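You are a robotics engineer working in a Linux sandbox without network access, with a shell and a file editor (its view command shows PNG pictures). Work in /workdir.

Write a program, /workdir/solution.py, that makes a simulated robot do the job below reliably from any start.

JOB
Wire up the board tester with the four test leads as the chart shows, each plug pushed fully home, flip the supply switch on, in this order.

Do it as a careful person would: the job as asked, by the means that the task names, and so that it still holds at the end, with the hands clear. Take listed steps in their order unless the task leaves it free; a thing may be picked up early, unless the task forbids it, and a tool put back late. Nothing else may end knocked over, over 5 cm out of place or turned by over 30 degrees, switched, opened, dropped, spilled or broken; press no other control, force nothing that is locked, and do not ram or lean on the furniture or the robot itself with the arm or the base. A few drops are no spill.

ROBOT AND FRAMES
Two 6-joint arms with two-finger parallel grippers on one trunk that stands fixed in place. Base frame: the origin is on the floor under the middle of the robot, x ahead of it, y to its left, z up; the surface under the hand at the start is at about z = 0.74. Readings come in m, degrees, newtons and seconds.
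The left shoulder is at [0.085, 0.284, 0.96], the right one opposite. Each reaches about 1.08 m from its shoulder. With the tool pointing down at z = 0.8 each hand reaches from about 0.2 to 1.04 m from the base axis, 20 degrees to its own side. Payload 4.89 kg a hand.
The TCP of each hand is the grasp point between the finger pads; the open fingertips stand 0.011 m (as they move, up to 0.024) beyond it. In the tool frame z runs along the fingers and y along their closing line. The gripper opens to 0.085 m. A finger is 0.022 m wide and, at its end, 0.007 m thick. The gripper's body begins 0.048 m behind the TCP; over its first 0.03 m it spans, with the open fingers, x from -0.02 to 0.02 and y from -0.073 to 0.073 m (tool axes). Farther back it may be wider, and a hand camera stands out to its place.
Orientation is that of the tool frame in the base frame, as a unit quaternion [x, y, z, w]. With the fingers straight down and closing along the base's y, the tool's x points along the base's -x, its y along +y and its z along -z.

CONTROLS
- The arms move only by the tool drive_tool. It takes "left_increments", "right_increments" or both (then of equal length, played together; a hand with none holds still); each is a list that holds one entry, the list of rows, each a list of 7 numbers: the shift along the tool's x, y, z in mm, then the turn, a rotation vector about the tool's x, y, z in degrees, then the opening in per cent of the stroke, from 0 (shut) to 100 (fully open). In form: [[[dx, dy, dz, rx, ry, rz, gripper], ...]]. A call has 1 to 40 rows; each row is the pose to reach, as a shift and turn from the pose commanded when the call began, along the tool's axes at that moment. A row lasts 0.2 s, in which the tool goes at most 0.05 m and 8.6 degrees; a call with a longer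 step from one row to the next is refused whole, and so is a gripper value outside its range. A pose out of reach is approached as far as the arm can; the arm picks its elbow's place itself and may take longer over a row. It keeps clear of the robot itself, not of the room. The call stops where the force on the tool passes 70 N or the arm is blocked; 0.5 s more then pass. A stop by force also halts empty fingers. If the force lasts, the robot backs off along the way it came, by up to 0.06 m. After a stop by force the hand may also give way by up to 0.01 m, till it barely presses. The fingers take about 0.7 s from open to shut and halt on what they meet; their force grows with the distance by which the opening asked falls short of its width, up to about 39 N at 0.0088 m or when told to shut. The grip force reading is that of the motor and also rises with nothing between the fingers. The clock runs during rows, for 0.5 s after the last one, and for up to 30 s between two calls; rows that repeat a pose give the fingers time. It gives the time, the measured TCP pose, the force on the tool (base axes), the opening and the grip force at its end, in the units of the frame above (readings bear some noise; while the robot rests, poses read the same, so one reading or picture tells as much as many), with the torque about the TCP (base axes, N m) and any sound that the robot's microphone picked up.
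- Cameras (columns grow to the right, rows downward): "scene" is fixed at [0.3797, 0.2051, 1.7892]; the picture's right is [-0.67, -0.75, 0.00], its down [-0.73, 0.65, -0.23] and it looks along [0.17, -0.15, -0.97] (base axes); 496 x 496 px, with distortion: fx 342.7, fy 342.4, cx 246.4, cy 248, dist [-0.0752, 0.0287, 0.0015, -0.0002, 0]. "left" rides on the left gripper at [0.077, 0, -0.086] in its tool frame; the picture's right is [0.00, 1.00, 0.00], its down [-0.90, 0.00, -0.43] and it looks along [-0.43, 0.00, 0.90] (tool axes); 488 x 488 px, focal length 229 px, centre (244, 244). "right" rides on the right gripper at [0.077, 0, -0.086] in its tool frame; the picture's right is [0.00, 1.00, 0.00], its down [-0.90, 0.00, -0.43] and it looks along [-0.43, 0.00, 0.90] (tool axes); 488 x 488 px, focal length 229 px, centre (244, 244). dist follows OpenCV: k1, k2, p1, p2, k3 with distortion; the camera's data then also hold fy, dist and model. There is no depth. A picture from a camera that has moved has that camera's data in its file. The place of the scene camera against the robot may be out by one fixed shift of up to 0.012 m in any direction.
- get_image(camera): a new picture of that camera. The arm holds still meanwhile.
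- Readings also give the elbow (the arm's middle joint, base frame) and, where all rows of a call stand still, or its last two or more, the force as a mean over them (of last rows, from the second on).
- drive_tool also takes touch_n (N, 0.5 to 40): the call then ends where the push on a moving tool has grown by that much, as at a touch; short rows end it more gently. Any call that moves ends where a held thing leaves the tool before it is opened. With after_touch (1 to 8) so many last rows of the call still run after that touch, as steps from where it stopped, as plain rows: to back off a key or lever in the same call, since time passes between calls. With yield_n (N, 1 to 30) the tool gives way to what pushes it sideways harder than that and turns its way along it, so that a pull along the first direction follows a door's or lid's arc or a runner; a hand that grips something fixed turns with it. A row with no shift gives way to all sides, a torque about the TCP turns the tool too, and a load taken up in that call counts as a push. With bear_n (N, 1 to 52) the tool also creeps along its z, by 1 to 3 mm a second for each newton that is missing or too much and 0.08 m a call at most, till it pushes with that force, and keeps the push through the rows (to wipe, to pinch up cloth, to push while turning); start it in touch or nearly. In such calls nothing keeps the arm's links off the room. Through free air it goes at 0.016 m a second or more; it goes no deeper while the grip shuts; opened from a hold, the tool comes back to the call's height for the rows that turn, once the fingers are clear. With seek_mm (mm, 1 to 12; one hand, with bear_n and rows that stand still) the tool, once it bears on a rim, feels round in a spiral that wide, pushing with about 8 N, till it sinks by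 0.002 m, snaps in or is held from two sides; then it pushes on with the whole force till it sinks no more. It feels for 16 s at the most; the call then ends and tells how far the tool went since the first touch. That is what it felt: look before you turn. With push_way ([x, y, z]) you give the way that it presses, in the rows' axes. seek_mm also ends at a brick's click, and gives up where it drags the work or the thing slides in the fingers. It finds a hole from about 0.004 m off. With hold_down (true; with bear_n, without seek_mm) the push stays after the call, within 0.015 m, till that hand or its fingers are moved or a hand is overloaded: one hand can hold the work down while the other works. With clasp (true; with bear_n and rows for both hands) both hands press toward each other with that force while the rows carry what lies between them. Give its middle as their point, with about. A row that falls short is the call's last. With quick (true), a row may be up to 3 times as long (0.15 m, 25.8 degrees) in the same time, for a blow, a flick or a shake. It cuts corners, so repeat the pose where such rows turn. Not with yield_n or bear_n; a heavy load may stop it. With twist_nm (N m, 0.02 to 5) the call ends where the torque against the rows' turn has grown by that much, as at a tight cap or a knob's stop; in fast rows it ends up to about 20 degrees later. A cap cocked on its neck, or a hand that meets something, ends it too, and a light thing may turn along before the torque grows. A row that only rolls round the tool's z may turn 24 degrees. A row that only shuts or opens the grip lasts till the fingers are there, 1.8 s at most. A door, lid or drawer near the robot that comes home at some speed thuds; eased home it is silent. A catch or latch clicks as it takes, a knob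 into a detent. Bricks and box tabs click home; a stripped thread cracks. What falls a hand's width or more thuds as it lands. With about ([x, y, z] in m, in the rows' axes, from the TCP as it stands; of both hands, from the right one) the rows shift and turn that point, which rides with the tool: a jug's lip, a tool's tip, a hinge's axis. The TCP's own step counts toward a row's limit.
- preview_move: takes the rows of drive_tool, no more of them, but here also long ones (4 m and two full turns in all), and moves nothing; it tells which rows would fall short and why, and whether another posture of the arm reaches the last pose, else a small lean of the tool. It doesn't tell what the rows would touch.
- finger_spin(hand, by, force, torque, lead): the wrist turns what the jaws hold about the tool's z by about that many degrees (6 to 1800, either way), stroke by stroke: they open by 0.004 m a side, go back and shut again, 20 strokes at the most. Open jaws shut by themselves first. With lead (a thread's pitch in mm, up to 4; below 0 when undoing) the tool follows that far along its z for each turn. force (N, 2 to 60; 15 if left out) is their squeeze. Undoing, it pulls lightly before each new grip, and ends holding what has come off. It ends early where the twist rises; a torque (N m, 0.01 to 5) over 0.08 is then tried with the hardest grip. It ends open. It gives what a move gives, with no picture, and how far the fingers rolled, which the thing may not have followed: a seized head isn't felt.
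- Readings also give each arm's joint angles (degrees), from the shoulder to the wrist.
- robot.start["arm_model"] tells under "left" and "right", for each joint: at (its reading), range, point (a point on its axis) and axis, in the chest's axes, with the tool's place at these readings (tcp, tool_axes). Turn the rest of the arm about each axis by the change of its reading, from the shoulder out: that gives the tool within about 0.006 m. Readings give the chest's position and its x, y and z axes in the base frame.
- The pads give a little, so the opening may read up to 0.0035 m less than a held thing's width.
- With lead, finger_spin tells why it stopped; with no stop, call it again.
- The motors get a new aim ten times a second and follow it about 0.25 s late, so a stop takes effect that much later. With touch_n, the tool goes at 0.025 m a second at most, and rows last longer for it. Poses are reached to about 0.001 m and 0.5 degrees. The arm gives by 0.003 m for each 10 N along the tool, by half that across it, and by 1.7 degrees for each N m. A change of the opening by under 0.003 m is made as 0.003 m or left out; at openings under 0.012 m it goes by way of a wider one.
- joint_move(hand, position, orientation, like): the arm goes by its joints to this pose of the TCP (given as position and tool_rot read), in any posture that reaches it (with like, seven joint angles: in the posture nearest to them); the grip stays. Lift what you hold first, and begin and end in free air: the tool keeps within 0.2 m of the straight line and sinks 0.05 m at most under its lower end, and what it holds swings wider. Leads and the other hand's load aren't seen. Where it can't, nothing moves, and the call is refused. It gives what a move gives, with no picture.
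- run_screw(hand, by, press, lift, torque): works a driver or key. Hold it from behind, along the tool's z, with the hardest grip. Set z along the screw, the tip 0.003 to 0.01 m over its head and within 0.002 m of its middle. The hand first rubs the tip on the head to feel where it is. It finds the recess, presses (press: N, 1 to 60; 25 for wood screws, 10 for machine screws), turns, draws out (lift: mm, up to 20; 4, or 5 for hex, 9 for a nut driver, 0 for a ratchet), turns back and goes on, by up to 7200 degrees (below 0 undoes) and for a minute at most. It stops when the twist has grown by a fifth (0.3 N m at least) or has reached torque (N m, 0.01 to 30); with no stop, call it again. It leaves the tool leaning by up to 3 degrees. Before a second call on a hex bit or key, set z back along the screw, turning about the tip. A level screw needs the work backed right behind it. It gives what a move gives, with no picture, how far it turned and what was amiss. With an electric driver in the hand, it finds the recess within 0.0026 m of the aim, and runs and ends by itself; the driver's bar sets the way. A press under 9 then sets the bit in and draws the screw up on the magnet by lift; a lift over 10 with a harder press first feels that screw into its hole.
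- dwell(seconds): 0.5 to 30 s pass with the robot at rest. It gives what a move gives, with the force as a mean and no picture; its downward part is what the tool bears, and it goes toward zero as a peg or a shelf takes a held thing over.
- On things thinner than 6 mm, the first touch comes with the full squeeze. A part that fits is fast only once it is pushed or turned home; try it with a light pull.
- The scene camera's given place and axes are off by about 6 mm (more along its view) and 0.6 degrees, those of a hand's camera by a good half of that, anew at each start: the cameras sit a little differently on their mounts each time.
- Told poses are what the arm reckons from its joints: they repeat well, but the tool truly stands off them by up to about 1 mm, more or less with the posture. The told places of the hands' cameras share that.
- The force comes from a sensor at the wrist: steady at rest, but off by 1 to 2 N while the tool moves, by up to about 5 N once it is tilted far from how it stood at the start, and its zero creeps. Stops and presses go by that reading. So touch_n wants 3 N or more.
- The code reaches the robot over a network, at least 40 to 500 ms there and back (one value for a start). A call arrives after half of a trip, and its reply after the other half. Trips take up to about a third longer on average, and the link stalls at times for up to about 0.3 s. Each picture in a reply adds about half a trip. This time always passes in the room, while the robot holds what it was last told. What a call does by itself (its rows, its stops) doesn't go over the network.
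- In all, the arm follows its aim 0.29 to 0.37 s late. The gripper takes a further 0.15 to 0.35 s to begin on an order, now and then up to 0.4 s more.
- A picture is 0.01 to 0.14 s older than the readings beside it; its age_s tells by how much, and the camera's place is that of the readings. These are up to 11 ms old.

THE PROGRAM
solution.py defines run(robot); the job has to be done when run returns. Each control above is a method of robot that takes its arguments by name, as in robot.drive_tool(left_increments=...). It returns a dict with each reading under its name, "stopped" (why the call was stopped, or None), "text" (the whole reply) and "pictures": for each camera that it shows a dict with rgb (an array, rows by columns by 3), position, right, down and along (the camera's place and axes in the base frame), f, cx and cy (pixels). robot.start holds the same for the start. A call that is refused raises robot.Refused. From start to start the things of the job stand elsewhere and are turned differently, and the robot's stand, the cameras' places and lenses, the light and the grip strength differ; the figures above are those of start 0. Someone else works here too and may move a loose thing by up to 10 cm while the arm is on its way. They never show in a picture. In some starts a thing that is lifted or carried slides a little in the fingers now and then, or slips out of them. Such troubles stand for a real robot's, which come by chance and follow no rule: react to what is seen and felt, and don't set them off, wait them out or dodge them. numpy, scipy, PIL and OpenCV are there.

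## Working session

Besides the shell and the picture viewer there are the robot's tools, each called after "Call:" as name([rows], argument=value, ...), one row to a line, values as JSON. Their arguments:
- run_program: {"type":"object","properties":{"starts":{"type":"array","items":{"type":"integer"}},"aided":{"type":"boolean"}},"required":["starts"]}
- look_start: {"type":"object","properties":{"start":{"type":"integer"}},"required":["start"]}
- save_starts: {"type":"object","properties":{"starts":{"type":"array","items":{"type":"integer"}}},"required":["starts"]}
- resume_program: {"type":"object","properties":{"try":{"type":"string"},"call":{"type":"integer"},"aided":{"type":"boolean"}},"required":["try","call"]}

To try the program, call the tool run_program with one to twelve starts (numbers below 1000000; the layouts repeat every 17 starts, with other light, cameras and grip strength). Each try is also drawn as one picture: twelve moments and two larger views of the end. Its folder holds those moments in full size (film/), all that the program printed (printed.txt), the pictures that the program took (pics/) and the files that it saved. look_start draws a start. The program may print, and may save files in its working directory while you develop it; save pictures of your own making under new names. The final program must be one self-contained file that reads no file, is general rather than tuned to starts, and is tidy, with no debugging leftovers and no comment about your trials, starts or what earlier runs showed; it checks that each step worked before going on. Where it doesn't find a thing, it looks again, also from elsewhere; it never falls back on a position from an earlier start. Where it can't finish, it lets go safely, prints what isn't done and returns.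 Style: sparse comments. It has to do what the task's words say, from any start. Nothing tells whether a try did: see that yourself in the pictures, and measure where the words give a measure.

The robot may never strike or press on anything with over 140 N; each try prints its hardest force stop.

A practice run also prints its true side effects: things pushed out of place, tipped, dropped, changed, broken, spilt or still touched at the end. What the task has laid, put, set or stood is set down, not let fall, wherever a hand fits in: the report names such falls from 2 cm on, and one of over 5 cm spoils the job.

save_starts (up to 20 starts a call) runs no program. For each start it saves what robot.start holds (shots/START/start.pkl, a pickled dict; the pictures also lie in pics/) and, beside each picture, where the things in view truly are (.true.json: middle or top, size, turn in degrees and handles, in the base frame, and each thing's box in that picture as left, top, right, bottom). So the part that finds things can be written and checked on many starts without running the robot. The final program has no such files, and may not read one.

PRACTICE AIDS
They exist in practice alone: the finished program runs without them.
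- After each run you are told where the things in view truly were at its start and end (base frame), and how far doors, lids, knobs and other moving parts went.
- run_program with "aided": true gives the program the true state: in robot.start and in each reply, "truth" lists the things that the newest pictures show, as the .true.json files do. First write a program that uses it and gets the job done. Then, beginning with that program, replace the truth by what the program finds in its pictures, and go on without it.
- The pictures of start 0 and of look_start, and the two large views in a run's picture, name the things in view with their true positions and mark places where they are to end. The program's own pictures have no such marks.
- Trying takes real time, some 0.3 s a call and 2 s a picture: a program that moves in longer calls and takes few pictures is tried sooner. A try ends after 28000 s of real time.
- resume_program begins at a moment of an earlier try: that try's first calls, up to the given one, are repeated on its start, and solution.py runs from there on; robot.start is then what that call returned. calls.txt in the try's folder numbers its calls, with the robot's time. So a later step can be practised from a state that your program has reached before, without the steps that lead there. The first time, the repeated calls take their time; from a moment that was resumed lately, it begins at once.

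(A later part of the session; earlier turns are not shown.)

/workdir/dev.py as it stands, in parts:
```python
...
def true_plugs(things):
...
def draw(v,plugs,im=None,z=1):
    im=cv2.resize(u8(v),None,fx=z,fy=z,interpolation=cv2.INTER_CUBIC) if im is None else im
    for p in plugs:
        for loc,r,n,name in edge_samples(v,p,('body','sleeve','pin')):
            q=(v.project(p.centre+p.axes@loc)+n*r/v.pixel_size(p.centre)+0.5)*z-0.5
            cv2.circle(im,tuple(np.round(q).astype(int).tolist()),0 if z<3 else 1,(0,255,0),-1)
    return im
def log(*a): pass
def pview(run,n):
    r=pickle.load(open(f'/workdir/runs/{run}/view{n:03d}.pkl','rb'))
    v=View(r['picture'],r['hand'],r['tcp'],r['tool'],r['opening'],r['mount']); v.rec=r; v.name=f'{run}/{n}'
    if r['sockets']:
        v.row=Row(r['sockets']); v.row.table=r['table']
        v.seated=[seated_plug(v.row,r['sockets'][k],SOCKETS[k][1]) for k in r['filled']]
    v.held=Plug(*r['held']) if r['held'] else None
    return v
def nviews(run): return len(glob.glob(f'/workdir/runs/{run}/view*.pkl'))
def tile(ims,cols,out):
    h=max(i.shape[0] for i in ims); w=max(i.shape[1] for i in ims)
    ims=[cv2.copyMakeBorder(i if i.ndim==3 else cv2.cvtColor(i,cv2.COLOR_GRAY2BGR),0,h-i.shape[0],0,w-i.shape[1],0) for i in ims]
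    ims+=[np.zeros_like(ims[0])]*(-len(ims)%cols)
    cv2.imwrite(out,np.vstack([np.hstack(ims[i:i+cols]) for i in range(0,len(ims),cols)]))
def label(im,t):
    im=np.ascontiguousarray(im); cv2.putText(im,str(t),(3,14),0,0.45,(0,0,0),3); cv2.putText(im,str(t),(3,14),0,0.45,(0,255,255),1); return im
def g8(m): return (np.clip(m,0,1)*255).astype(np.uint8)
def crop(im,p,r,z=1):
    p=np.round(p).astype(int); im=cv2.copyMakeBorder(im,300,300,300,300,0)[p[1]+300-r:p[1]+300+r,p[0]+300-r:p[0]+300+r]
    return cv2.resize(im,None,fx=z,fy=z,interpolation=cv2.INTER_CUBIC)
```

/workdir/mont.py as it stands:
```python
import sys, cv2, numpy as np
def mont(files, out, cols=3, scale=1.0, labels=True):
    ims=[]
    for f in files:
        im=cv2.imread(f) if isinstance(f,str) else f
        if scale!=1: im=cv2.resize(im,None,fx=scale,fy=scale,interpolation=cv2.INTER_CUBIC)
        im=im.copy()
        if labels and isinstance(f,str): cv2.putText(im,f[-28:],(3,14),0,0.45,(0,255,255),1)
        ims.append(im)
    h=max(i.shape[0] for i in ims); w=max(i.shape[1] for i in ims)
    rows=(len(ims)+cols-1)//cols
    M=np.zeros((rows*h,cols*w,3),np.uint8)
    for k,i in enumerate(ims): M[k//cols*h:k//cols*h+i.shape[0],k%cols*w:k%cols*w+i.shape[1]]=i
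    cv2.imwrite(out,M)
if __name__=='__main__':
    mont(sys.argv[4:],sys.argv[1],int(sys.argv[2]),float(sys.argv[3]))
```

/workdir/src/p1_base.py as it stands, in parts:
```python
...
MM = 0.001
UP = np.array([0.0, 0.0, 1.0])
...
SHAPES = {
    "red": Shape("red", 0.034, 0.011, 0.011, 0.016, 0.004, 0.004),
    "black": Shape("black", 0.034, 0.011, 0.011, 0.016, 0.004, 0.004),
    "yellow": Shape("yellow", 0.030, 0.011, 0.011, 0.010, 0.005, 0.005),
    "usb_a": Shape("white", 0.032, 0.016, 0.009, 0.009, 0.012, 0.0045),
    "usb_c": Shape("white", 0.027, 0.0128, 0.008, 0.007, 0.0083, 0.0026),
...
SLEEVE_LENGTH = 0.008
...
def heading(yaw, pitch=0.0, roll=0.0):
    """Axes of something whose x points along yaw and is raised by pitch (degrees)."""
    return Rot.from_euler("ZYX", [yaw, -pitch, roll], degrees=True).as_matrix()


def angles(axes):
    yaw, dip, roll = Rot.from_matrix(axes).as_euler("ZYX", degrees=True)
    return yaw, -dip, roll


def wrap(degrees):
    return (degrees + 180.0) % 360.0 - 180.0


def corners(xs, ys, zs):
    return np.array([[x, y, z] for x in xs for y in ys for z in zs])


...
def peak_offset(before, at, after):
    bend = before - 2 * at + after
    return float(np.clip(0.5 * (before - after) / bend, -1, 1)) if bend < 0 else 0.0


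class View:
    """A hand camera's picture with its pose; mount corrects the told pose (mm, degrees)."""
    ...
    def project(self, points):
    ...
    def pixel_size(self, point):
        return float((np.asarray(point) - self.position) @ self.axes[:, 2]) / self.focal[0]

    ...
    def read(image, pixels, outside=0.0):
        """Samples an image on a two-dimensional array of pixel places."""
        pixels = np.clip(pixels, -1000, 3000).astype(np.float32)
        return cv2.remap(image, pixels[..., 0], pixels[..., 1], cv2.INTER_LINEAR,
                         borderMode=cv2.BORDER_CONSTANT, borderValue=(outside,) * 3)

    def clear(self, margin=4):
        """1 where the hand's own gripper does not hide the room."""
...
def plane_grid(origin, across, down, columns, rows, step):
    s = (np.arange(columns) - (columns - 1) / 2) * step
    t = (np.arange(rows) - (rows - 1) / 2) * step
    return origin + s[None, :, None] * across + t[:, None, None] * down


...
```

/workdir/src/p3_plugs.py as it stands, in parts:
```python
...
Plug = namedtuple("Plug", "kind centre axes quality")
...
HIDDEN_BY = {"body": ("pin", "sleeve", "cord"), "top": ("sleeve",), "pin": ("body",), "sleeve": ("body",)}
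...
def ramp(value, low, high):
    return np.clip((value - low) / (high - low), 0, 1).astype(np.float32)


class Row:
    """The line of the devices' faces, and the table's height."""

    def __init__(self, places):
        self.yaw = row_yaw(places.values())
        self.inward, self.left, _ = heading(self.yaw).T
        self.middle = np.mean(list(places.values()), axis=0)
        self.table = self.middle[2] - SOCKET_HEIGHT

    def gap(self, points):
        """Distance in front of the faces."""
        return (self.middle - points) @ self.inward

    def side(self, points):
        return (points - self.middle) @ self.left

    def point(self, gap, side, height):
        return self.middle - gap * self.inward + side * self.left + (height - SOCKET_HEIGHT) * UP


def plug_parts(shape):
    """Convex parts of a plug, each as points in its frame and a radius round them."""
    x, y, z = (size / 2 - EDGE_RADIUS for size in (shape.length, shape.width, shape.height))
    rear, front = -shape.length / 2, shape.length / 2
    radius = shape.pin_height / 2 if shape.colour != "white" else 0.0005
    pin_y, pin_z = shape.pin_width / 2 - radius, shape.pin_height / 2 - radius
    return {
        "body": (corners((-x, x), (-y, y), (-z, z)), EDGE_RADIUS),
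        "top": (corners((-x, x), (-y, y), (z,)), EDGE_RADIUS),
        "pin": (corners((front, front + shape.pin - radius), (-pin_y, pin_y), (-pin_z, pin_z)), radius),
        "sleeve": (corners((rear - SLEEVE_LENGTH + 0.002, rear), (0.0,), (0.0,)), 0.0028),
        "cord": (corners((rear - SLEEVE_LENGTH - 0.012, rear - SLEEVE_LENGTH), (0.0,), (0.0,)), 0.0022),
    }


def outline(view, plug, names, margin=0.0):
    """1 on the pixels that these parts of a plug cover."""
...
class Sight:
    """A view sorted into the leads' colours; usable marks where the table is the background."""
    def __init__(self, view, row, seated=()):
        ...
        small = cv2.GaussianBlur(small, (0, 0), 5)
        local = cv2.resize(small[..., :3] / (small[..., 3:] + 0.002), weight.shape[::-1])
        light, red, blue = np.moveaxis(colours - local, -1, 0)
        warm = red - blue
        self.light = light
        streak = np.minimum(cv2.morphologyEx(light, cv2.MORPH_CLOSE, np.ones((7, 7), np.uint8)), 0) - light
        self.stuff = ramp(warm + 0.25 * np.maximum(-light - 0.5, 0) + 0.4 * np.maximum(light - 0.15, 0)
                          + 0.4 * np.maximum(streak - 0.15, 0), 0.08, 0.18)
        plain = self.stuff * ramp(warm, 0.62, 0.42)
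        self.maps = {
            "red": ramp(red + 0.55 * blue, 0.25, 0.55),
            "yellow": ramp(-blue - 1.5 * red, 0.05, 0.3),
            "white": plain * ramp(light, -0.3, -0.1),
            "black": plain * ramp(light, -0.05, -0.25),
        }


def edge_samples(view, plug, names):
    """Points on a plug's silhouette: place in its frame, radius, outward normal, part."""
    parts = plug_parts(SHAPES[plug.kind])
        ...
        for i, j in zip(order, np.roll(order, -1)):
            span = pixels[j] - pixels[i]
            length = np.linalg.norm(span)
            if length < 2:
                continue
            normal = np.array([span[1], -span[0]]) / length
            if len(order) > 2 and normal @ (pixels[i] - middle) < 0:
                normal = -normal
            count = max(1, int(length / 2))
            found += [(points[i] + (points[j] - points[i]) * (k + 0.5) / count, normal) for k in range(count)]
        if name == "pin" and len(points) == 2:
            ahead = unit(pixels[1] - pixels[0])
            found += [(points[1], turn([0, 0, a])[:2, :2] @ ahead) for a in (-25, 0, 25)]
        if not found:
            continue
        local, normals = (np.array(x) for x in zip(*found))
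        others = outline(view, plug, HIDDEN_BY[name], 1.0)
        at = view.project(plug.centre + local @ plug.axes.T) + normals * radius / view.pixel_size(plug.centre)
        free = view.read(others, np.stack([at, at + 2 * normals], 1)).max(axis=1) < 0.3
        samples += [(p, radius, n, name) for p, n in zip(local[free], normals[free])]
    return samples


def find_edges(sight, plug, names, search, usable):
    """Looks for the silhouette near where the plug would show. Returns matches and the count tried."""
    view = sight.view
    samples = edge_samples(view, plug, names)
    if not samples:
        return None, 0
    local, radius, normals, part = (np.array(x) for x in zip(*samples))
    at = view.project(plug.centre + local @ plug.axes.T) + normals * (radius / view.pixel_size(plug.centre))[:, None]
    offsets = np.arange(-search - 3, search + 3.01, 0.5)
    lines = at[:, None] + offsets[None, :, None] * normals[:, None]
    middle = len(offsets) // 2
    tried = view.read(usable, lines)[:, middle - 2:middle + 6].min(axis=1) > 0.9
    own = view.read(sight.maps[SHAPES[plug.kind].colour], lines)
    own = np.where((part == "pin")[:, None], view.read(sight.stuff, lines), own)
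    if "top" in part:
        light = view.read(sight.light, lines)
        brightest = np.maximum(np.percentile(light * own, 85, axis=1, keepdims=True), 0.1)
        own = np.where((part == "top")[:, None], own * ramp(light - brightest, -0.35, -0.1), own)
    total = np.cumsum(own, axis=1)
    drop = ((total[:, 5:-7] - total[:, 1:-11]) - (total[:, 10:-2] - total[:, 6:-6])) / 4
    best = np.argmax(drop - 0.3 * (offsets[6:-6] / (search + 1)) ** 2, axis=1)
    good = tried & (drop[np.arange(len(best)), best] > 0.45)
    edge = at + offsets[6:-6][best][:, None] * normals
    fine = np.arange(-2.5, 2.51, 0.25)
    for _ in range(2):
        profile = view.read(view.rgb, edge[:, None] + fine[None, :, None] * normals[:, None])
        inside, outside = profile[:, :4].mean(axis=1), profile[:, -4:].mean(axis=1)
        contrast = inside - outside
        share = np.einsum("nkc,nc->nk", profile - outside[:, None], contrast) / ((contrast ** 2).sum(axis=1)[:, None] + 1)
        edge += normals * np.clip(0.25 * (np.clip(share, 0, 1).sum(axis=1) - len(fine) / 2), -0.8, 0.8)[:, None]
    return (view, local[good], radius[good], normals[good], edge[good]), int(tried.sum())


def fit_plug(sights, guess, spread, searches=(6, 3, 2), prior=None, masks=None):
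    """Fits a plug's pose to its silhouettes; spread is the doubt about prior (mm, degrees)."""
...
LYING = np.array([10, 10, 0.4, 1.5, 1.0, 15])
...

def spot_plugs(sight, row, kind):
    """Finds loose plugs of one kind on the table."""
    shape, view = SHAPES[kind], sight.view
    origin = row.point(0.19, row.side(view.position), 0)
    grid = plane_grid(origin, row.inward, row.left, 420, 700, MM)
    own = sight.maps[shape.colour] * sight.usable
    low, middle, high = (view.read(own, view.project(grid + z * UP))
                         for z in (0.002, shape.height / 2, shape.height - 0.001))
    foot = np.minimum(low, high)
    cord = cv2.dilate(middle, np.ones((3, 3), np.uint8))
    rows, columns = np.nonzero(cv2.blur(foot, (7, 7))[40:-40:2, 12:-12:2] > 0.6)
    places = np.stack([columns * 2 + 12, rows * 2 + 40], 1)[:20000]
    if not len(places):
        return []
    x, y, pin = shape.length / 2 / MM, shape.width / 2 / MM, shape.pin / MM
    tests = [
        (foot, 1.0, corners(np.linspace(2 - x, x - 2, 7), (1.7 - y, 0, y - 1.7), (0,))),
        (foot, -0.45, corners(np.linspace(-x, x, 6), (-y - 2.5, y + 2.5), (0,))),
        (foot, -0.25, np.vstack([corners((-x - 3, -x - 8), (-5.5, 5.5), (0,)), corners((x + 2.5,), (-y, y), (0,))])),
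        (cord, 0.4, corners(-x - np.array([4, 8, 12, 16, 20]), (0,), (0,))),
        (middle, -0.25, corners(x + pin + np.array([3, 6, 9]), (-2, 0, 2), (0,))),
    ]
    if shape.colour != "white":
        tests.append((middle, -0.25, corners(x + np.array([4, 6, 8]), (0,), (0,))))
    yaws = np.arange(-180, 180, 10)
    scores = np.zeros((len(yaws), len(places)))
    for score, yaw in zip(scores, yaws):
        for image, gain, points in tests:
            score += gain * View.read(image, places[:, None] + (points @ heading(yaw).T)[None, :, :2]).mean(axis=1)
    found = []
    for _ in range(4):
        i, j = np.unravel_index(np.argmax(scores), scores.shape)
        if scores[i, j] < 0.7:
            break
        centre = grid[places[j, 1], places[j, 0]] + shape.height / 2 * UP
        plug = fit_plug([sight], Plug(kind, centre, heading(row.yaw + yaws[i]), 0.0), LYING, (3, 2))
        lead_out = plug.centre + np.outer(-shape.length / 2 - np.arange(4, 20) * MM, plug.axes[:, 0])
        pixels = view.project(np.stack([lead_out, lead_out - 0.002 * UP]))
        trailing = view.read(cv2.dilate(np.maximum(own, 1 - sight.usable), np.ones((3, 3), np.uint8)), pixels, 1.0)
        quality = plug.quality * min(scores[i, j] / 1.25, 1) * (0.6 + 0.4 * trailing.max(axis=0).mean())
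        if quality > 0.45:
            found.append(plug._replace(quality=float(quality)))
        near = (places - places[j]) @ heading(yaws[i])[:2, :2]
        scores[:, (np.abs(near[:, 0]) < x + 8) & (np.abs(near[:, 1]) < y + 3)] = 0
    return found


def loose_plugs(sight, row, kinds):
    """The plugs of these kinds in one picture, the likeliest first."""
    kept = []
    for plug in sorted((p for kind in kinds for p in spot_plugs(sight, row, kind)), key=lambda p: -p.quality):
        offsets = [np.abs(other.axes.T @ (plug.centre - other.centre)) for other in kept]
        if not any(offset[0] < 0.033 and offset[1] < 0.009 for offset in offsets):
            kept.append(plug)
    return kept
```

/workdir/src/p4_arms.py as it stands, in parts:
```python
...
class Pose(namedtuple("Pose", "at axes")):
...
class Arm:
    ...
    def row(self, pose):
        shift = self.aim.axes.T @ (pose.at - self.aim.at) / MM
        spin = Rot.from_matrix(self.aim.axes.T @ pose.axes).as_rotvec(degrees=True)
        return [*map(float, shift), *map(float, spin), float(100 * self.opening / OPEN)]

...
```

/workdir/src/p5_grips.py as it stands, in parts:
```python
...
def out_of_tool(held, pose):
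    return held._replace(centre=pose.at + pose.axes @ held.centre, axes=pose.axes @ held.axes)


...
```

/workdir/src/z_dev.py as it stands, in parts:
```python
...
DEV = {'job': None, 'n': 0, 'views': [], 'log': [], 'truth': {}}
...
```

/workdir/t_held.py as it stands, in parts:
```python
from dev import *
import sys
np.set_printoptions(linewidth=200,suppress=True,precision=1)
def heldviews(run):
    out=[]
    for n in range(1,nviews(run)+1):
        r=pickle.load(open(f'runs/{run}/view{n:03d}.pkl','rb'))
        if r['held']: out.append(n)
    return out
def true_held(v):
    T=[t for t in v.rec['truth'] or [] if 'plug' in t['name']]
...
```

View /workdir/v/a.png

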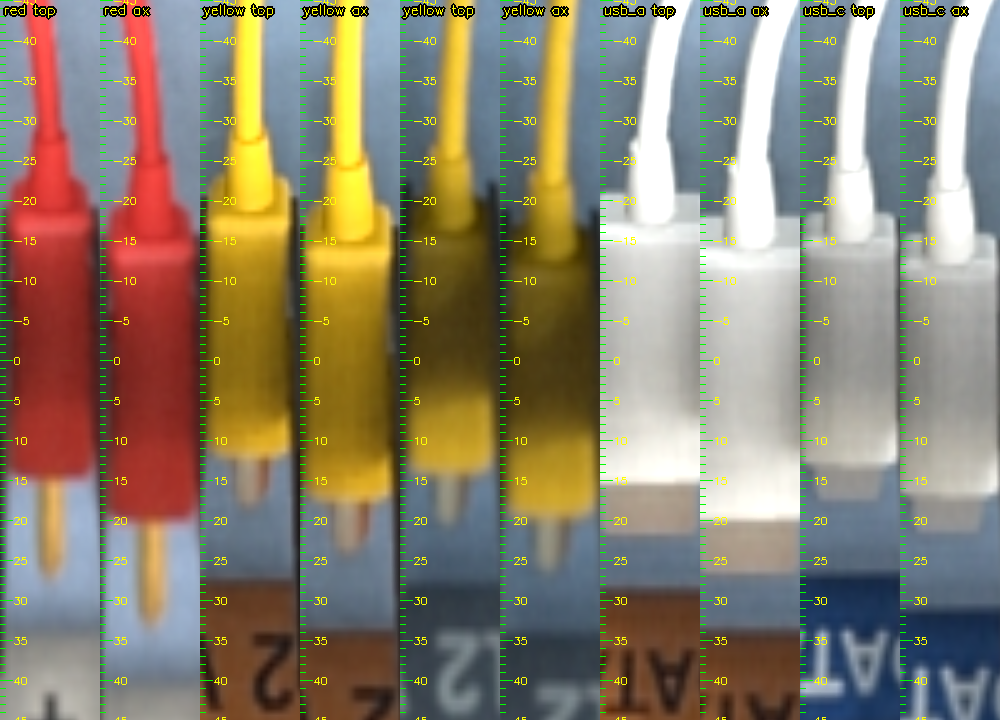

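```bash
cd /workdir; cat > t_loose.py <<'E'
from dev import *
import sys,time
from multiprocessing import Pool
np.set_printoptions(linewidth=200,suppress=True,precision=2)
def one(a):
    run,n=a
    v=pview(run,n)
    if v.held or not v.rec['sockets'] or not v.rec['truth']: return []
    s=Sight(v,v.row,v.seated); F=loose_plugs(s,v.row,SHAPES); out=[]
    TP=[t for t in true_plugs(v.rec['truth'])]; hit=set()
    for p in F:
        d=[np.linalg.norm(p.centre-c)+(SHAPES[k].colour!=SHAPES[p.kind].colour) for k,c,A in TP]+[9]; i=int(np.argmin(d))
        px=v.pixel_size(p.centre)*1000
        if d[i]<0.008 and abs(wrap(angles(p.axes)[0]-angles(TP[i][2])[0]))<12 and TP[i][0]==p.kind:
            k,c,A=TP[i]; hit.add(i); hover=np.linalg.norm((c-v.tcp)[:2])<0.015 and v.tcp[2]<0.84
            out.append(('ok',v.name,p.kind,p.quality,px,hover,np.r_[A.T@(p.centre-c)*1000,wrap(angles(p.axes)[0]-angles(A)[0])]))
        elif v.row.gap(p.centre)<0.3: out.append(('false',v.name,p.kind,p.quality,px,False,np.r_[p.centre,d[i],v.project(p.centre)]))
    for i,(k,c,A) in enumerate(TP):
        q=v.project(c+np.array([[-.03,0,0],[0,0,0],[.02,0,0]])@A.T)
        if c[2]<0.755 and i not in hit and v.read(s.open,q[None]).min()>0.9 and v.pixel_size(c)<0.0012: out.append(('miss',v.name,k,0,v.pixel_size(c)*1000,False,np.r_[c,q[1]]))
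    return out
if __name__=='__main__':
    jobs=[(r,n) for r in sys.argv[1:] for n in range(1,min(nviews(r),64)+1)]
    R=[x for o in Pool(2).map(one,jobs) for x in o]; pickle.dump(R,open('v/loose.pkl','wb'))
    for k in SHAPES:
        H=[r for r in R if r[0]=='ok' and r[2]==k and r[5]]; A=[r[3] for r in R if r[0]=='ok' and r[2]==k]
        print(k,len(H),'mean',np.mean([r[6] for r in H],0),'sd',np.std([r[6] for r in H],0),'q hover',np.percentile([r[3] for r in H],[0,25,50]),'all',len(A),np.percentile(A,[0,10,50]))
    Fa=sorted([r for r in R if r[0]=='false'],key=lambda r:-r[3]); print('false',len(Fa),'over .6:',sum(r[3]>0.6 for r in Fa),'miss',sum(r[0]=='miss' for r in R))
    for r in Fa[:7]+[r for r in R if r[0]=='miss'][:8]: print(r[0],r[1],r[2],round(r[3],2),round(r[4],2),r[6])
E
time python3 t_loose.py 006_start0 006_start3 006_start7 006_start13
```

```text
red 9 mean [-0.33  0.31 -0.16 -0.23] sd [0.6  0.54 0.25 0.3 ] q hover [0.95 0.98 1.  ] all 16 [0.64 0.94 1.  ]
black 15 mean [-0.3   0.13 -0.12  0.45] sd [0.71 0.36 0.24 0.48] q hover [0.52 0.54 0.94] all 33 [0.52 0.54 0.89]
yellow 8 mean [ 1.91  0.05 -0.19 -0.05] sd [1.11 0.65 0.25 0.28] q hover [0.81 0.91 0.94] all 18 [0.7  0.82 0.98]
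usb_a 7 mean [-0.34 -0.3  -0.26  0.02] sd [0.41 0.36 0.19 0.3 ] q hover [1. 1. 1.] all 15 [0.86 0.91 1.  ]
usb_c 6 mean [ 0.07  0.33 -0.09  0.23] sd [0.67 0.38 0.24 0.21] q hover [1. 1. 1.] all 14 [0.88 0.97 1.  ]
false 3 over .6: 1 miss 4
false 006_start3/23 black 0.64 0.83 [  0.61   0.34   0.74   0.01 246.88 223.44]
false 006_start0/20 black 0.58 0.81 [  0.61   0.36   0.75   0.01 246.23 228.06]
false 006_start3/13 black 0.53 0.6 [  0.61   0.26   0.74   0.   364.21  35.17]
miss 006_start0/20 black 0 0.82 [  0.61   0.36   0.75 245.85 236.28]
miss 006_start3/23 black 0 0.84 [  0.61   0.35   0.75 247.76 231.57]
miss 006_start13/28 black 0 0.72 [  0.72   0.23   0.75 434.13 143.89]
miss 006_start13/31 black 0 0.85 [  0.72   0.23   0.75 127.87 231.93]
real	0m16.056s
user	0m20.548s
sys	0m4.590s
```

```bash
cd /workdir; cat > v/show.py <<'E'
import sys; sys.path.insert(0,'/workdir')
from dev import *
ims=[]
for a in sys.argv[1:]:
    run,n,k=a.split('/')[:3]; v=pview(run,int(n)); s=Sight(v,v.row,v.seated); F=loose_plugs(s,v.row,[k])
    print(a,[(p.centre.round(3).tolist(),round(angles(p.axes)[0]),round(p.quality,2)) for p in F])
    p=np.array([float(x) for x in a.split('/')[3].split(',')]) if a.count('/')>2 else np.array([244,236.])
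    ims+=[label(crop(draw(v,F,z=3),p*3,150),a[4:]),crop(g8(s.maps[SHAPES[k].colour]*(0.5+0.5*s.usable)),p,50,3)]
tile(ims,4,'v/a.png')
E
python3 v/show.py 006_start0/20/black 006_start3/23/black 006_start0/35/yellow 006_start13/47/yellow 006_start3/34/yellow 006_start13/31/black/128,232
```

```text
006_start0/20/black [([0.569, 0.269, 0.745], -26, 0.89), ([0.606, 0.362, 0.746], 155, 0.58)]
006_start3/23/black [([0.605, 0.339, 0.745], -114, 0.64)]
006_start0/35/yellow [([0.503, -0.287, 0.746], -6, 1.0), ([0.514, -0.187, 0.746], -5, 1.0), ([0.381, -0.095, 0.746], -91, 0.49)]
006_start13/47/yellow [([0.732, -0.225, 0.746], 30, 0.81)]
006_start3/34/yellow [([0.578, -0.247, 0.745], 10, 1.0), ([0.591, -0.346, 0.745], 9, 0.98)]
006_start13/31/black/128,232 [([0.707, 0.333, 0.746], 8, 1.0)]
```

View /workdir/v/a.png

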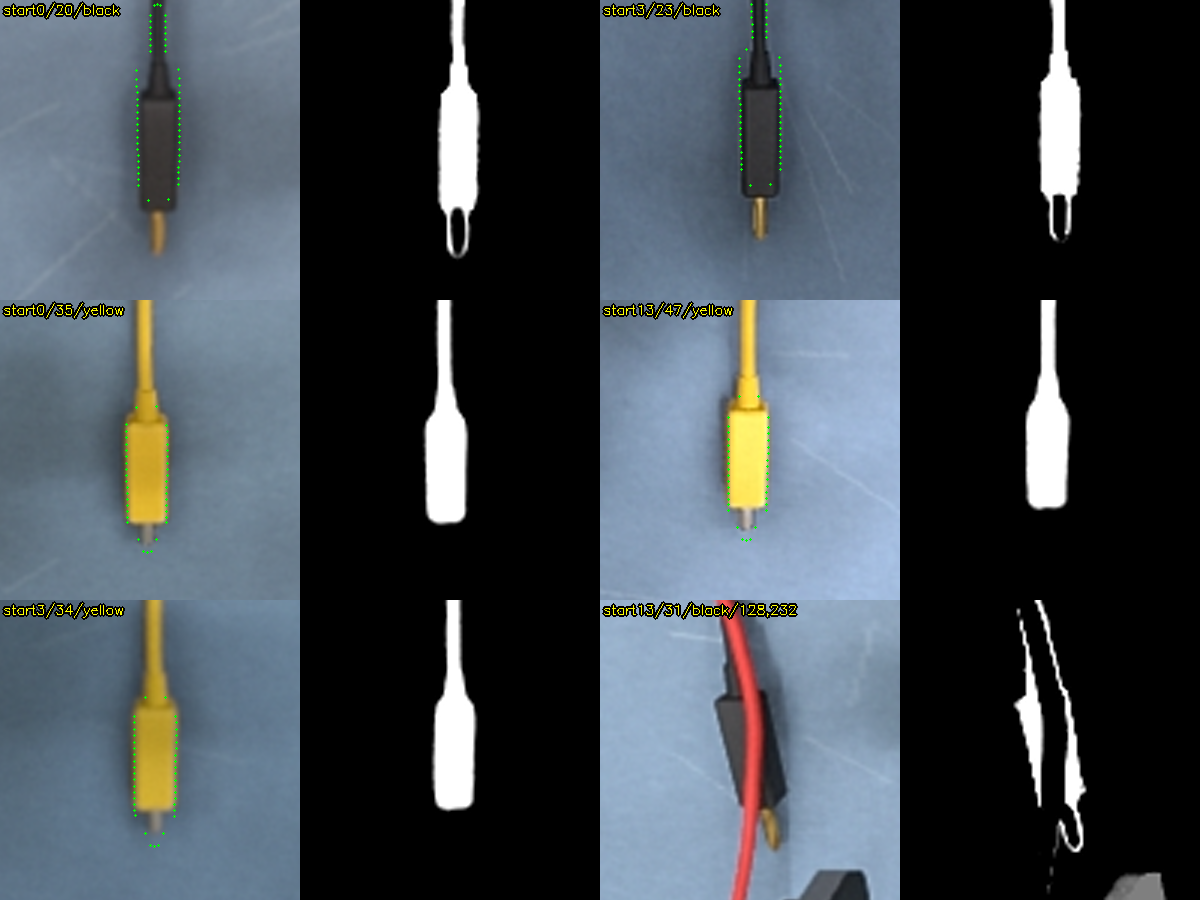

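```bash
cd /workdir; python3 - <<'E'
s=open('src/p3_plugs.py').read()
s=s.replace('''        "sleeve": (corners((rear - SLEEVE_LENGTH + 0.002, rear), (0.0,), (0.0,)), 0.0028),
''','''        "sleeve": (np.vstack([[rear - SLEEVE_LENGTH + 0.002, 0, 0], corners((rear,), (-MM, MM), (0.0,))]), 0.0027),
''')
s=s.replace('''        plain = self.stuff * ramp(warm, 0.62, 0.42)
''','''        plain = self.stuff * ramp(cv2.dilate(warm, disc(3)), 0.62, 0.42)
''')
s=s.replace('''            "black": plain * ramp(light, -0.05, -0.25),
        }
''','''            "black": plain * ramp(light, -0.05, -0.25),
        }
        solid = {colour: cv2.morphologyEx(own, cv2.MORPH_OPEN, disc(3)) for colour, own in self.maps.items()}
        self.others = {colour: cv2.dilate(np.max([solid[other] for other in solid if other != colour], axis=0), disc(3))
                       * (1 - solid[colour]) for colour in solid}
''')
s=s.replace('''class Row:''','''def disc(size):
    return cv2.getStructuringElement(cv2.MORPH_ELLIPSE, (size, size))


class Row:''')
s=s.replace('''        others = outline(view, plug, HIDDEN_BY[name], 1.0)
''','''        from_behind = (plug.centre - view.position) @ plug.axes[:, 0] > 0
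        others = outline(view, plug, [other for other in HIDDEN_BY[name] if not (other == "pin" and from_behind)], 0.5)
''')
s=s.replace('''            count = max(1, int(length / 2))
''','''            count = max(1, int(length / 2), min(int(length), 8))
''')
s=s.replace('''    """Looks for the silhouette near where the plug would show. Returns matches and the count tried."""
    view = sight.view
''','''    """Looks for the silhouette near where the plug would show. Returns matches and the count expected."""
    view, colour = sight.view, SHAPES[plug.kind].colour
''')
s=s.replace('''    own = view.read(sight.maps[SHAPES[plug.kind].colour], lines)
''','''    covered = view.read(sight.others[colour], lines)[:, middle - 3:middle].min(axis=1) > 0.7
    own = view.read(sight.maps[colour], lines)
''')
s=s.replace('''    good = tried & (drop[np.arange(len(best)), best] > 0.45)
''','''    good = tried & (drop[np.arange(len(best)), best] > 0.45) & (~covered | (part == "pin"))
    expected = (tried * np.where(covered & ~good, 0.3, 1)).sum()
''')
s=s.replace("edge[good]), int(tried.sum())","edge[good]), expected")
old=s[s.index("def spot_plugs("):s.index("def loose_plugs(")]
new='''def spot_plugs(sight, row, kind):
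    """Finds loose plugs of one kind on the table, also under other leads' cords."""
    shape, view = SHAPES[kind], sight.view
    origin = row.point(0.19, row.side(view.position), 0)
    grid = plane_grid(origin, row.inward, row.left, 420, 700, MM)
    own = sight.maps[shape.colour] * sight.usable
    maybe = np.minimum(own + 0.7 * sight.others[shape.colour], 1)
    levels = [view.project(grid + z * UP) for z in (0.002, shape.height / 2, shape.height - 0.001)]
    foot, room = (np.minimum(view.read(image, levels[0]), view.read(image, levels[2])) for image in (own, maybe))
    middle = view.read(own, levels[1])
    cord = cv2.dilate(view.read(maybe, levels[1]), np.ones((3, 3), np.uint8))
    likely = (cv2.blur(room, (7, 7)) > 0.55) & (cv2.blur(middle, (11, 11)) > 0.2)
    rows, columns = np.nonzero(likely[40:-40:2, 12:-12:2])
    places = np.stack([columns * 2 + 12, rows * 2 + 40], 1)[:20000]
    if not len(places):
        return []
    x, y, pin = shape.length / 2 / MM, shape.width / 2 / MM, shape.pin / MM
    tests = [
        (room, 1.0, corners(np.linspace(2 - x, x - 2, 7), (1.7 - y, 0, y - 1.7), (0,))),
        (foot, -0.45, corners(np.linspace(-x, x, 6), (-y - 2.5, y + 2.5), (0,))),
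        (foot, -0.25, np.vstack([corners((-x - 3, -x - 8), (-5.5, 5.5), (0,)), corners((x + 2.5,), (-y, y), (0,))])),
        (cord, 0.4, corners(-x - np.array([4, 8, 12, 16, 20]), (0,), (0,))),
        (middle, -0.25, corners(x + pin + np.array([3, 6, 9]), (-2, 0, 2), (0,))),
    ]
    if shape.colour != "white":
        tests.append((middle, -0.25, corners(x + np.array([4, 6, 8]), (0,), (0,))))
    yaws = np.arange(-180, 180, 10)
    scores = np.zeros((len(yaws), len(places)))
    for score, yaw in zip(scores, yaws):
        for image, gain, points in tests:
            score += gain * View.read(image, places[:, None] + (points @ heading(yaw).T)[None, :, :2]).mean(axis=1)
    found = []
    for _ in range(7):
        i, j = np.unravel_index(np.argmax(scores), scores.shape)
        if scores[i, j] < 0.7:
            break
        centre = grid[places[j, 1], places[j, 0]] + shape.height / 2 * UP
        plug = fit_plug([sight], Plug(kind, centre, heading(row.yaw + yaws[i]), 0.0), LYING, (5, 3, 2))
        lead_out = plug.centre + np.outer(-shape.length / 2 - np.arange(4, 20) * MM, plug.axes[:, 0])
        pixels = view.project(np.stack([lead_out, lead_out - 0.002 * UP]))
        trailing = view.read(cv2.dilate(np.maximum(maybe, 1 - sight.usable), disc(3)), pixels, 1.0)
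        quality = plug.quality * min(scores[i, j] / 1.15, 1) * (0.6 + 0.4 * trailing.max(axis=0).mean())
        if quality > 0.45:
            found.append(plug._replace(quality=float(quality)))
        near = (places - places[j]) @ heading(yaws[i])[:2, :2]
        alike = np.abs(wrap(yaws - yaws[i])) <= 90
        scores[np.ix_(alike, (np.abs(near[:, 0]) < x + 8) & (np.abs(near[:, 1]) < y + 3))] = 0
    return found


'''
s=s.replace(old,new)
open('src/p3_plugs.py','w').write(s)
E
time python3 t_loose.py 006_start0 006_start3 006_start7 006_start13; python3 t_plug.py | tail -32 | cut -c1-150
```

```text
red 9 mean [-0.31  0.3  -0.17 -0.22] sd [0.64 0.54 0.25 0.31] q hover [0.97 0.99 1.  ] all 16 [0.91 0.95 1.  ]
black 17 mean [-0.53  0.27 -0.13  0.32] sd [0.37 0.55 0.26 0.29] q hover [0.76 0.8  0.97] all 39 [0.63 0.77 0.94]
yellow 8 mean [ 0.08  0.05 -0.21 -0.1 ] sd [0.38 0.65 0.25 0.28] q hover [0.98 0.98 1.  ] all 18 [0.78 0.97 1.  ]
usb_a 7 mean [-0.29 -0.29 -0.26 -0.02] sd [0.43 0.36 0.2  0.3 ] q hover [0.98 1.   1.  ] all 15 [0.77 0.94 1.  ]
usb_c 6 mean [ 0.12  0.33 -0.1   0.27] sd [0.66 0.38 0.24 0.31] q hover [0.98 0.98 1.  ] all 14 [0.87 0.97 1.  ]
false 2 over .6: 1 miss 0
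false 006_start13/28 usb_c 0.64 0.64 [ 0.69 -0.06  0.74  0.    1.31 67.62]
false 006_start0/29 usb_c 0.58 0.83 [  0.55   0.07   0.74   0.16   8.95 237.28]
false /005_start2/pics/002_left yellow [0.53 0.02 0.75] 0.298 -100 0.61
false /005_start2/pics/002_left black [0.78 0.34 0.75] 0.001 -178 0.61
miss /005_start2/pics/002_left black 1.75 [326. 226.]
false 005_start2/pics/003_right yellow [ 0.53 -0.29  0.75] 0.232 -99 0.49
false 005_start2/pics/006_right yellow [ 0.76 -0.29  0.75] 0.001 180 0.51
false /005_start3/pics/002_left usb_c [ 0.59 -0.06  0.74] 0.008 -2 0.5
false 005_start3/pics/006_right usb_c [ 0.62 -0.16  0.74] 0.011 2 0.52
false /005_start3/pics/012_left usb_c [ 0.58 -0.07  0.74] 0.002 178 0.55
false /005_start3/pics/015_left usb_c [ 0.59 -0.06  0.74] 0.01 -1 0.54
false /005_start3/pics/019_left usb_a [ 0.62 -0.16  0.74] 0.01 -3 0.51
false /005_start6/pics/002_left yellow [0.53 0.37 0.75] 0.696 -73 0.7
false /005_start6/pics/002_left yellow [0.53 0.19 0.75] 0.531 102 0.58
false /005_start6/pics/002_left yellow [0.53 0.01 0.75] 0.366 -74 0.46
miss /005_start6/pics/002_left usb_a 1.67 [ 37. 215.]
false 005_start6/pics/003_right yellow [ 0.53 -0.13  0.75] 0.263 -73 0.65
false 005_start6/pics/003_right yellow [ 0.53 -0.31  0.75] 0.195 106 0.62
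false 005_start6/pics/003_right yellow [ 0.53 -0.05  0.75] 0.318 -74 0.48
miss 005_start6/pics/003_right black 1.55 [465. 198.]
miss 005_start6/pics/003_right red 1.82 [454. 233.]
miss 005_start6/pics/003_right yellow 1.58 [196. 201.]
false /005_start6/pics/013_left usb_c [ 0.76 -0.14  0.74] 0.001 180 0.57
false 005_start11/pics/002_left yellow [0.79 0.5  0.75] 0.88 38 0.52
time 0.043351173400878906 0.4835498332977295
ok 255 [0.51 0.89 1.   1.   1.  ]
bad 26 [0.46 0.49 0.56 0.64 0.7 ]
cross 0 [1. 1. 1. 1. 1.]
[ 0.31  0.38 -0.21 -0.24 -0.21 -0.09  0.97] [0.86 0.74 1.33 1.02 2.19 2.87 0.05]
black [ 0.41  0.43 -0.49 -0.25 -0.06  2.78  0.98] [0.6  0.84 0.97 0.32 0.74 1.65 0.02]
red [ 0.32  0.37 -0.15  0.18  0.37  0.02  0.99] [0.58 0.52 1.24 0.74 1.29 2.94 0.01]
usb_c [ 0.87  0.97 -1.01  0.22 -2.07 -1.85  0.93] [1.7  0.91 2.14 2.35 3.53 1.03 0.11]
usb_a [ 0.33  0.37  0.42 -0.86  0.72 -1.3   0.93] [0.94 0.54 1.3  0.57 3.73 1.3  0.07]
yellow [-0.08  0.07  0.04 -0.57 -0.66 -1.89  0.98] [0.52 0.67 1.01 0.59 1.33 2.5  0.03]
real	0m18.966s
user	0m27.717s
sys	0m2.322s
```

```bash
cd /workdir; cat >> src/p5_grips.py <<'E'


def held_edges(view, held):
    """Edge strength on a held plug's top, across and along it, a cell a quarter millimetre."""
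    shape, plug = SHAPES[held.kind], out_of_tool(held, Pose(view.tcp, view.tool))
    grid = plane_grid(plug.centre + 0.4 * shape.height * plug.axes[:, 2], plug.axes[:, 1], plug.axes[:, 0],
                      129, 321, MM / 4)
    patch = cv2.GaussianBlur(view.read(view.logs, view.project(grid)), (0, 0), 1.5)
    return [np.sqrt(np.linalg.norm(np.gradient(patch, axis=axis), axis=2)) for axis in (1, 0)]


def best_shift(image, pattern):
    """Slides a pattern along an image. Returns the offset from the middle in cells, and the match."""
    match = cv2.matchTemplate(image, pattern, cv2.TM_CCOEFF_NORMED).ravel()
    best = 1 + int(np.argmax(match[1:-1]))
    return best + peak_offset(*match[best - 1:best + 2]) - (len(match) - 1) / 2, float(match[best])


def off_centre(view, held):
    """How far to the plug's left its line of symmetry lies."""
    shape = SHAPES[held.kind]
    half, rear = round(2 * shape.width / MM) + 6, round(2 * shape.length / MM) + 24
    edges = held_edges(view, held)[0][160 - rear:160 + rear]
    shift, match = best_shift(edges[:, 64 - half - 24:65 + half + 24], edges[:, 64 - half:65 + half][:, ::-1].copy())
    log('  off centre', round(shift / 8, 2), round(match, 2))  #DEV
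    return shift * MM / 8 * (match > 0.5)


def has_slid(before, after, held):
    """Whether two pictures show a held plug at different places in the fingers."""
    shape = SHAPES[held.kind]
    half, rear = round(2 * shape.width / MM) - 6, round(2 * shape.length / MM) + 24
    old, new = (held_edges(view, held)[1][:, 64 - half:65 + half] for view in (before, after))
    shift, match = best_shift(new[120 - rear:201 + rear], old[160 - rear:161 + rear])
    log('  slid', round(shift / 4, 2), round(match, 2))  #DEV
    return abs(shift) > 4.5 or match < 0.3
E
cat > v/a.py <<'E'
import sys; sys.path.insert(0,'/workdir')
from t_held import *
import dev
L=[]; dev.log=lambda *a: L.append(a[1:])
for run in sys.argv[1:]:
    ns=heldviews(run)
    for a,b in zip(ns[::2],ns[1::2]):
        A,B=pview(run,a),pview(run,b); h=A.held; L.clear()
        off_centre(A,h); off_centre(B,h); has_slid(A,B,h)
        g=out_of_tool(h,Pose(B.tcp,B.tool)); p=fit_plug([Sight(B,B.row)],g,np.array([2,1.5,.2,.3,.3,.3]),(4,2),masks=[B.clear(1)])
        print(run[4:],a,A.hand[0],h.kind,[tuple(map(float,l)) for l in L],(g.axes.T@(p.centre-g.centre)*1000)[:2],round(p.quality,2))
E
python3 v/a.py 006_start0 006_start3 006_start7 006_start13
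```

```text
start0 14 l red [(0.55, 0.84), (0.95, 0.85), (-0.68, 0.67)] [-0.7  0.7] 0.88
start0 18 l red [(0.79, 0.87), (0.91, 0.87), (-0.84, 0.81)] [-1.   0.8] 0.93
start0 23 l black [(0.78, 0.71), (1.04, 0.72), (0.69, 0.79)] [-0.5  0.9] 0.97
start0 26 r usb_c [(-0.2, 0.81), (-0.19, 0.76), (-0.33, 0.51)] [ 0.5 -0.1] 0.74
start0 30 l black [(0.86, 0.72), (1.24, 0.76), (-0.05, 0.8)] [-1.  1.] 0.94
start0 33 r usb_a [(-0.17, 0.75), (-0.1, 0.83), (0.14, 0.66)] [0.8 0.1] 0.79
start0 36 r yellow [(0.1, 0.86), (-0.28, 0.83), (-0.35, 0.91)] [-2.2 -0.2] 0.93
start0 40 r yellow [(-0.17, 0.74), (-0.26, 0.78), (-0.02, 0.8)] [-0.9  0. ] 0.93
start3 14 l red [(0.14, 0.71), (0.4, 0.86), (0.65, 0.85)] [0.  0.3] 0.87
start3 17 l red [(0.34, 0.74), (0.25, 0.83), (-0.2, 0.77)] [-0.5  0.2] 1.0
start3 20 l black [(0.23, 0.61), (0.48, 0.68), (0.09, 0.81)] [-0.3  0.3] 1.0
start3 26 l black [(-0.24, 0.52), (0.4, 0.7), (-0.99, 0.64)] [-0.6  0.3] 0.94
start3 29 r usb_c [(0.08, 0.81), (0.12, 0.82), (0.1, 0.64)] [0.  0.1] 0.53
start3 32 r usb_a [(0.09, 0.73), (0.01, 0.9), (0.08, 0.76)] [ 0.5 -0. ] 0.79
start3 35 r yellow [(0.14, 0.86), (0.06, 0.91), (0.17, 0.86)] [-4.3  0.1] 1.0
start3 38 r yellow [(-0.22, 0.9), (0.07, 0.88), (0.47, 0.76)] [-0.2  0.2] 0.87
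start7 14 l red [(-0.03, 0.84), (0.42, 0.89), (0.07, 0.84)] [0.  0.4] 0.97
start7 17 l black [(0.25, 0.77), (0.22, 0.83), (-0.02, 0.9)] [-0.1  0.2] 0.94
start7 20 r usb_c [(-0.48, 0.81), (-0.14, 0.65), (0.3, 0.41)] [-0.1 -0. ] 0.57
start7 23 r usb_a [(-0.48, 0.82), (-0.34, 0.9), (0.04, 0.78)] [ 0.5 -0.2] 0.76
start7 26 l black [(0.4, 0.75), (0.43, 0.79), (-0.71, 0.79)] [-0.1  0.4] 0.87
start7 29 l red [(0.29, 0.88), (0.09, 0.92), (-0.04, 0.87)] [-0.3  0.1] 0.9
start7 32 r yellow [(-0.41, 0.85), (-0.38, 0.86), (-0.11, 0.54)] [-1.  -0.3] 0.87
start7 35 r yellow [(-0.64, 0.81), (-0.21, 0.89), (0.14, 0.66)] [ 0.1 -0. ] 0.8
start7 38 r usb_a [(-0.51, 0.86), (-0.22, 0.89), (0.37, 0.85)] [1.1 0. ] 0.79
start7 42 r usb_a [(-0.29, 0.86), (-0.21, 0.9), (-0.19, 0.84)] [ 0.5 -0. ] 0.79
start13 26 l red [(0.23, 0.84), (0.15, 0.82), (0.15, 0.83)] [-0.7  0. ] 1.0
start13 29 l red [(0.23, 0.89), (0.3, 0.84), (-0.17, 0.85)] [-0.8  0.2] 0.9
start13 32 l black [(0.32, 0.68), (0.31, 0.74), (0.08, 0.86)] [-0.1  0.2] 0.94
start13 35 r usb_c [(0.18, 0.85), (0.28, 0.86), (0.04, 0.71)] [0.8 0.2] 0.88
start13 38 r usb_a [(-0.13, 0.83), (-0.47, 0.86), (-0.26, 0.69)] [-0.1 -0.3] 0.83
start13 42 r usb_c [(0.32, 0.83), (0.1, 0.86), (0.05, 0.7)] [0.  0.1] 0.89
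start13 45 r yellow [(0.44, 0.86), (-0.31, 0.86), (-0.06, 0.64)] [-2.8 -0.3] 0.96
start13 48 r yellow [(-0.02, 0.86), (0.25, 0.91), (-0.02, 0.69)] [-3.4  0.3] 0.96
```

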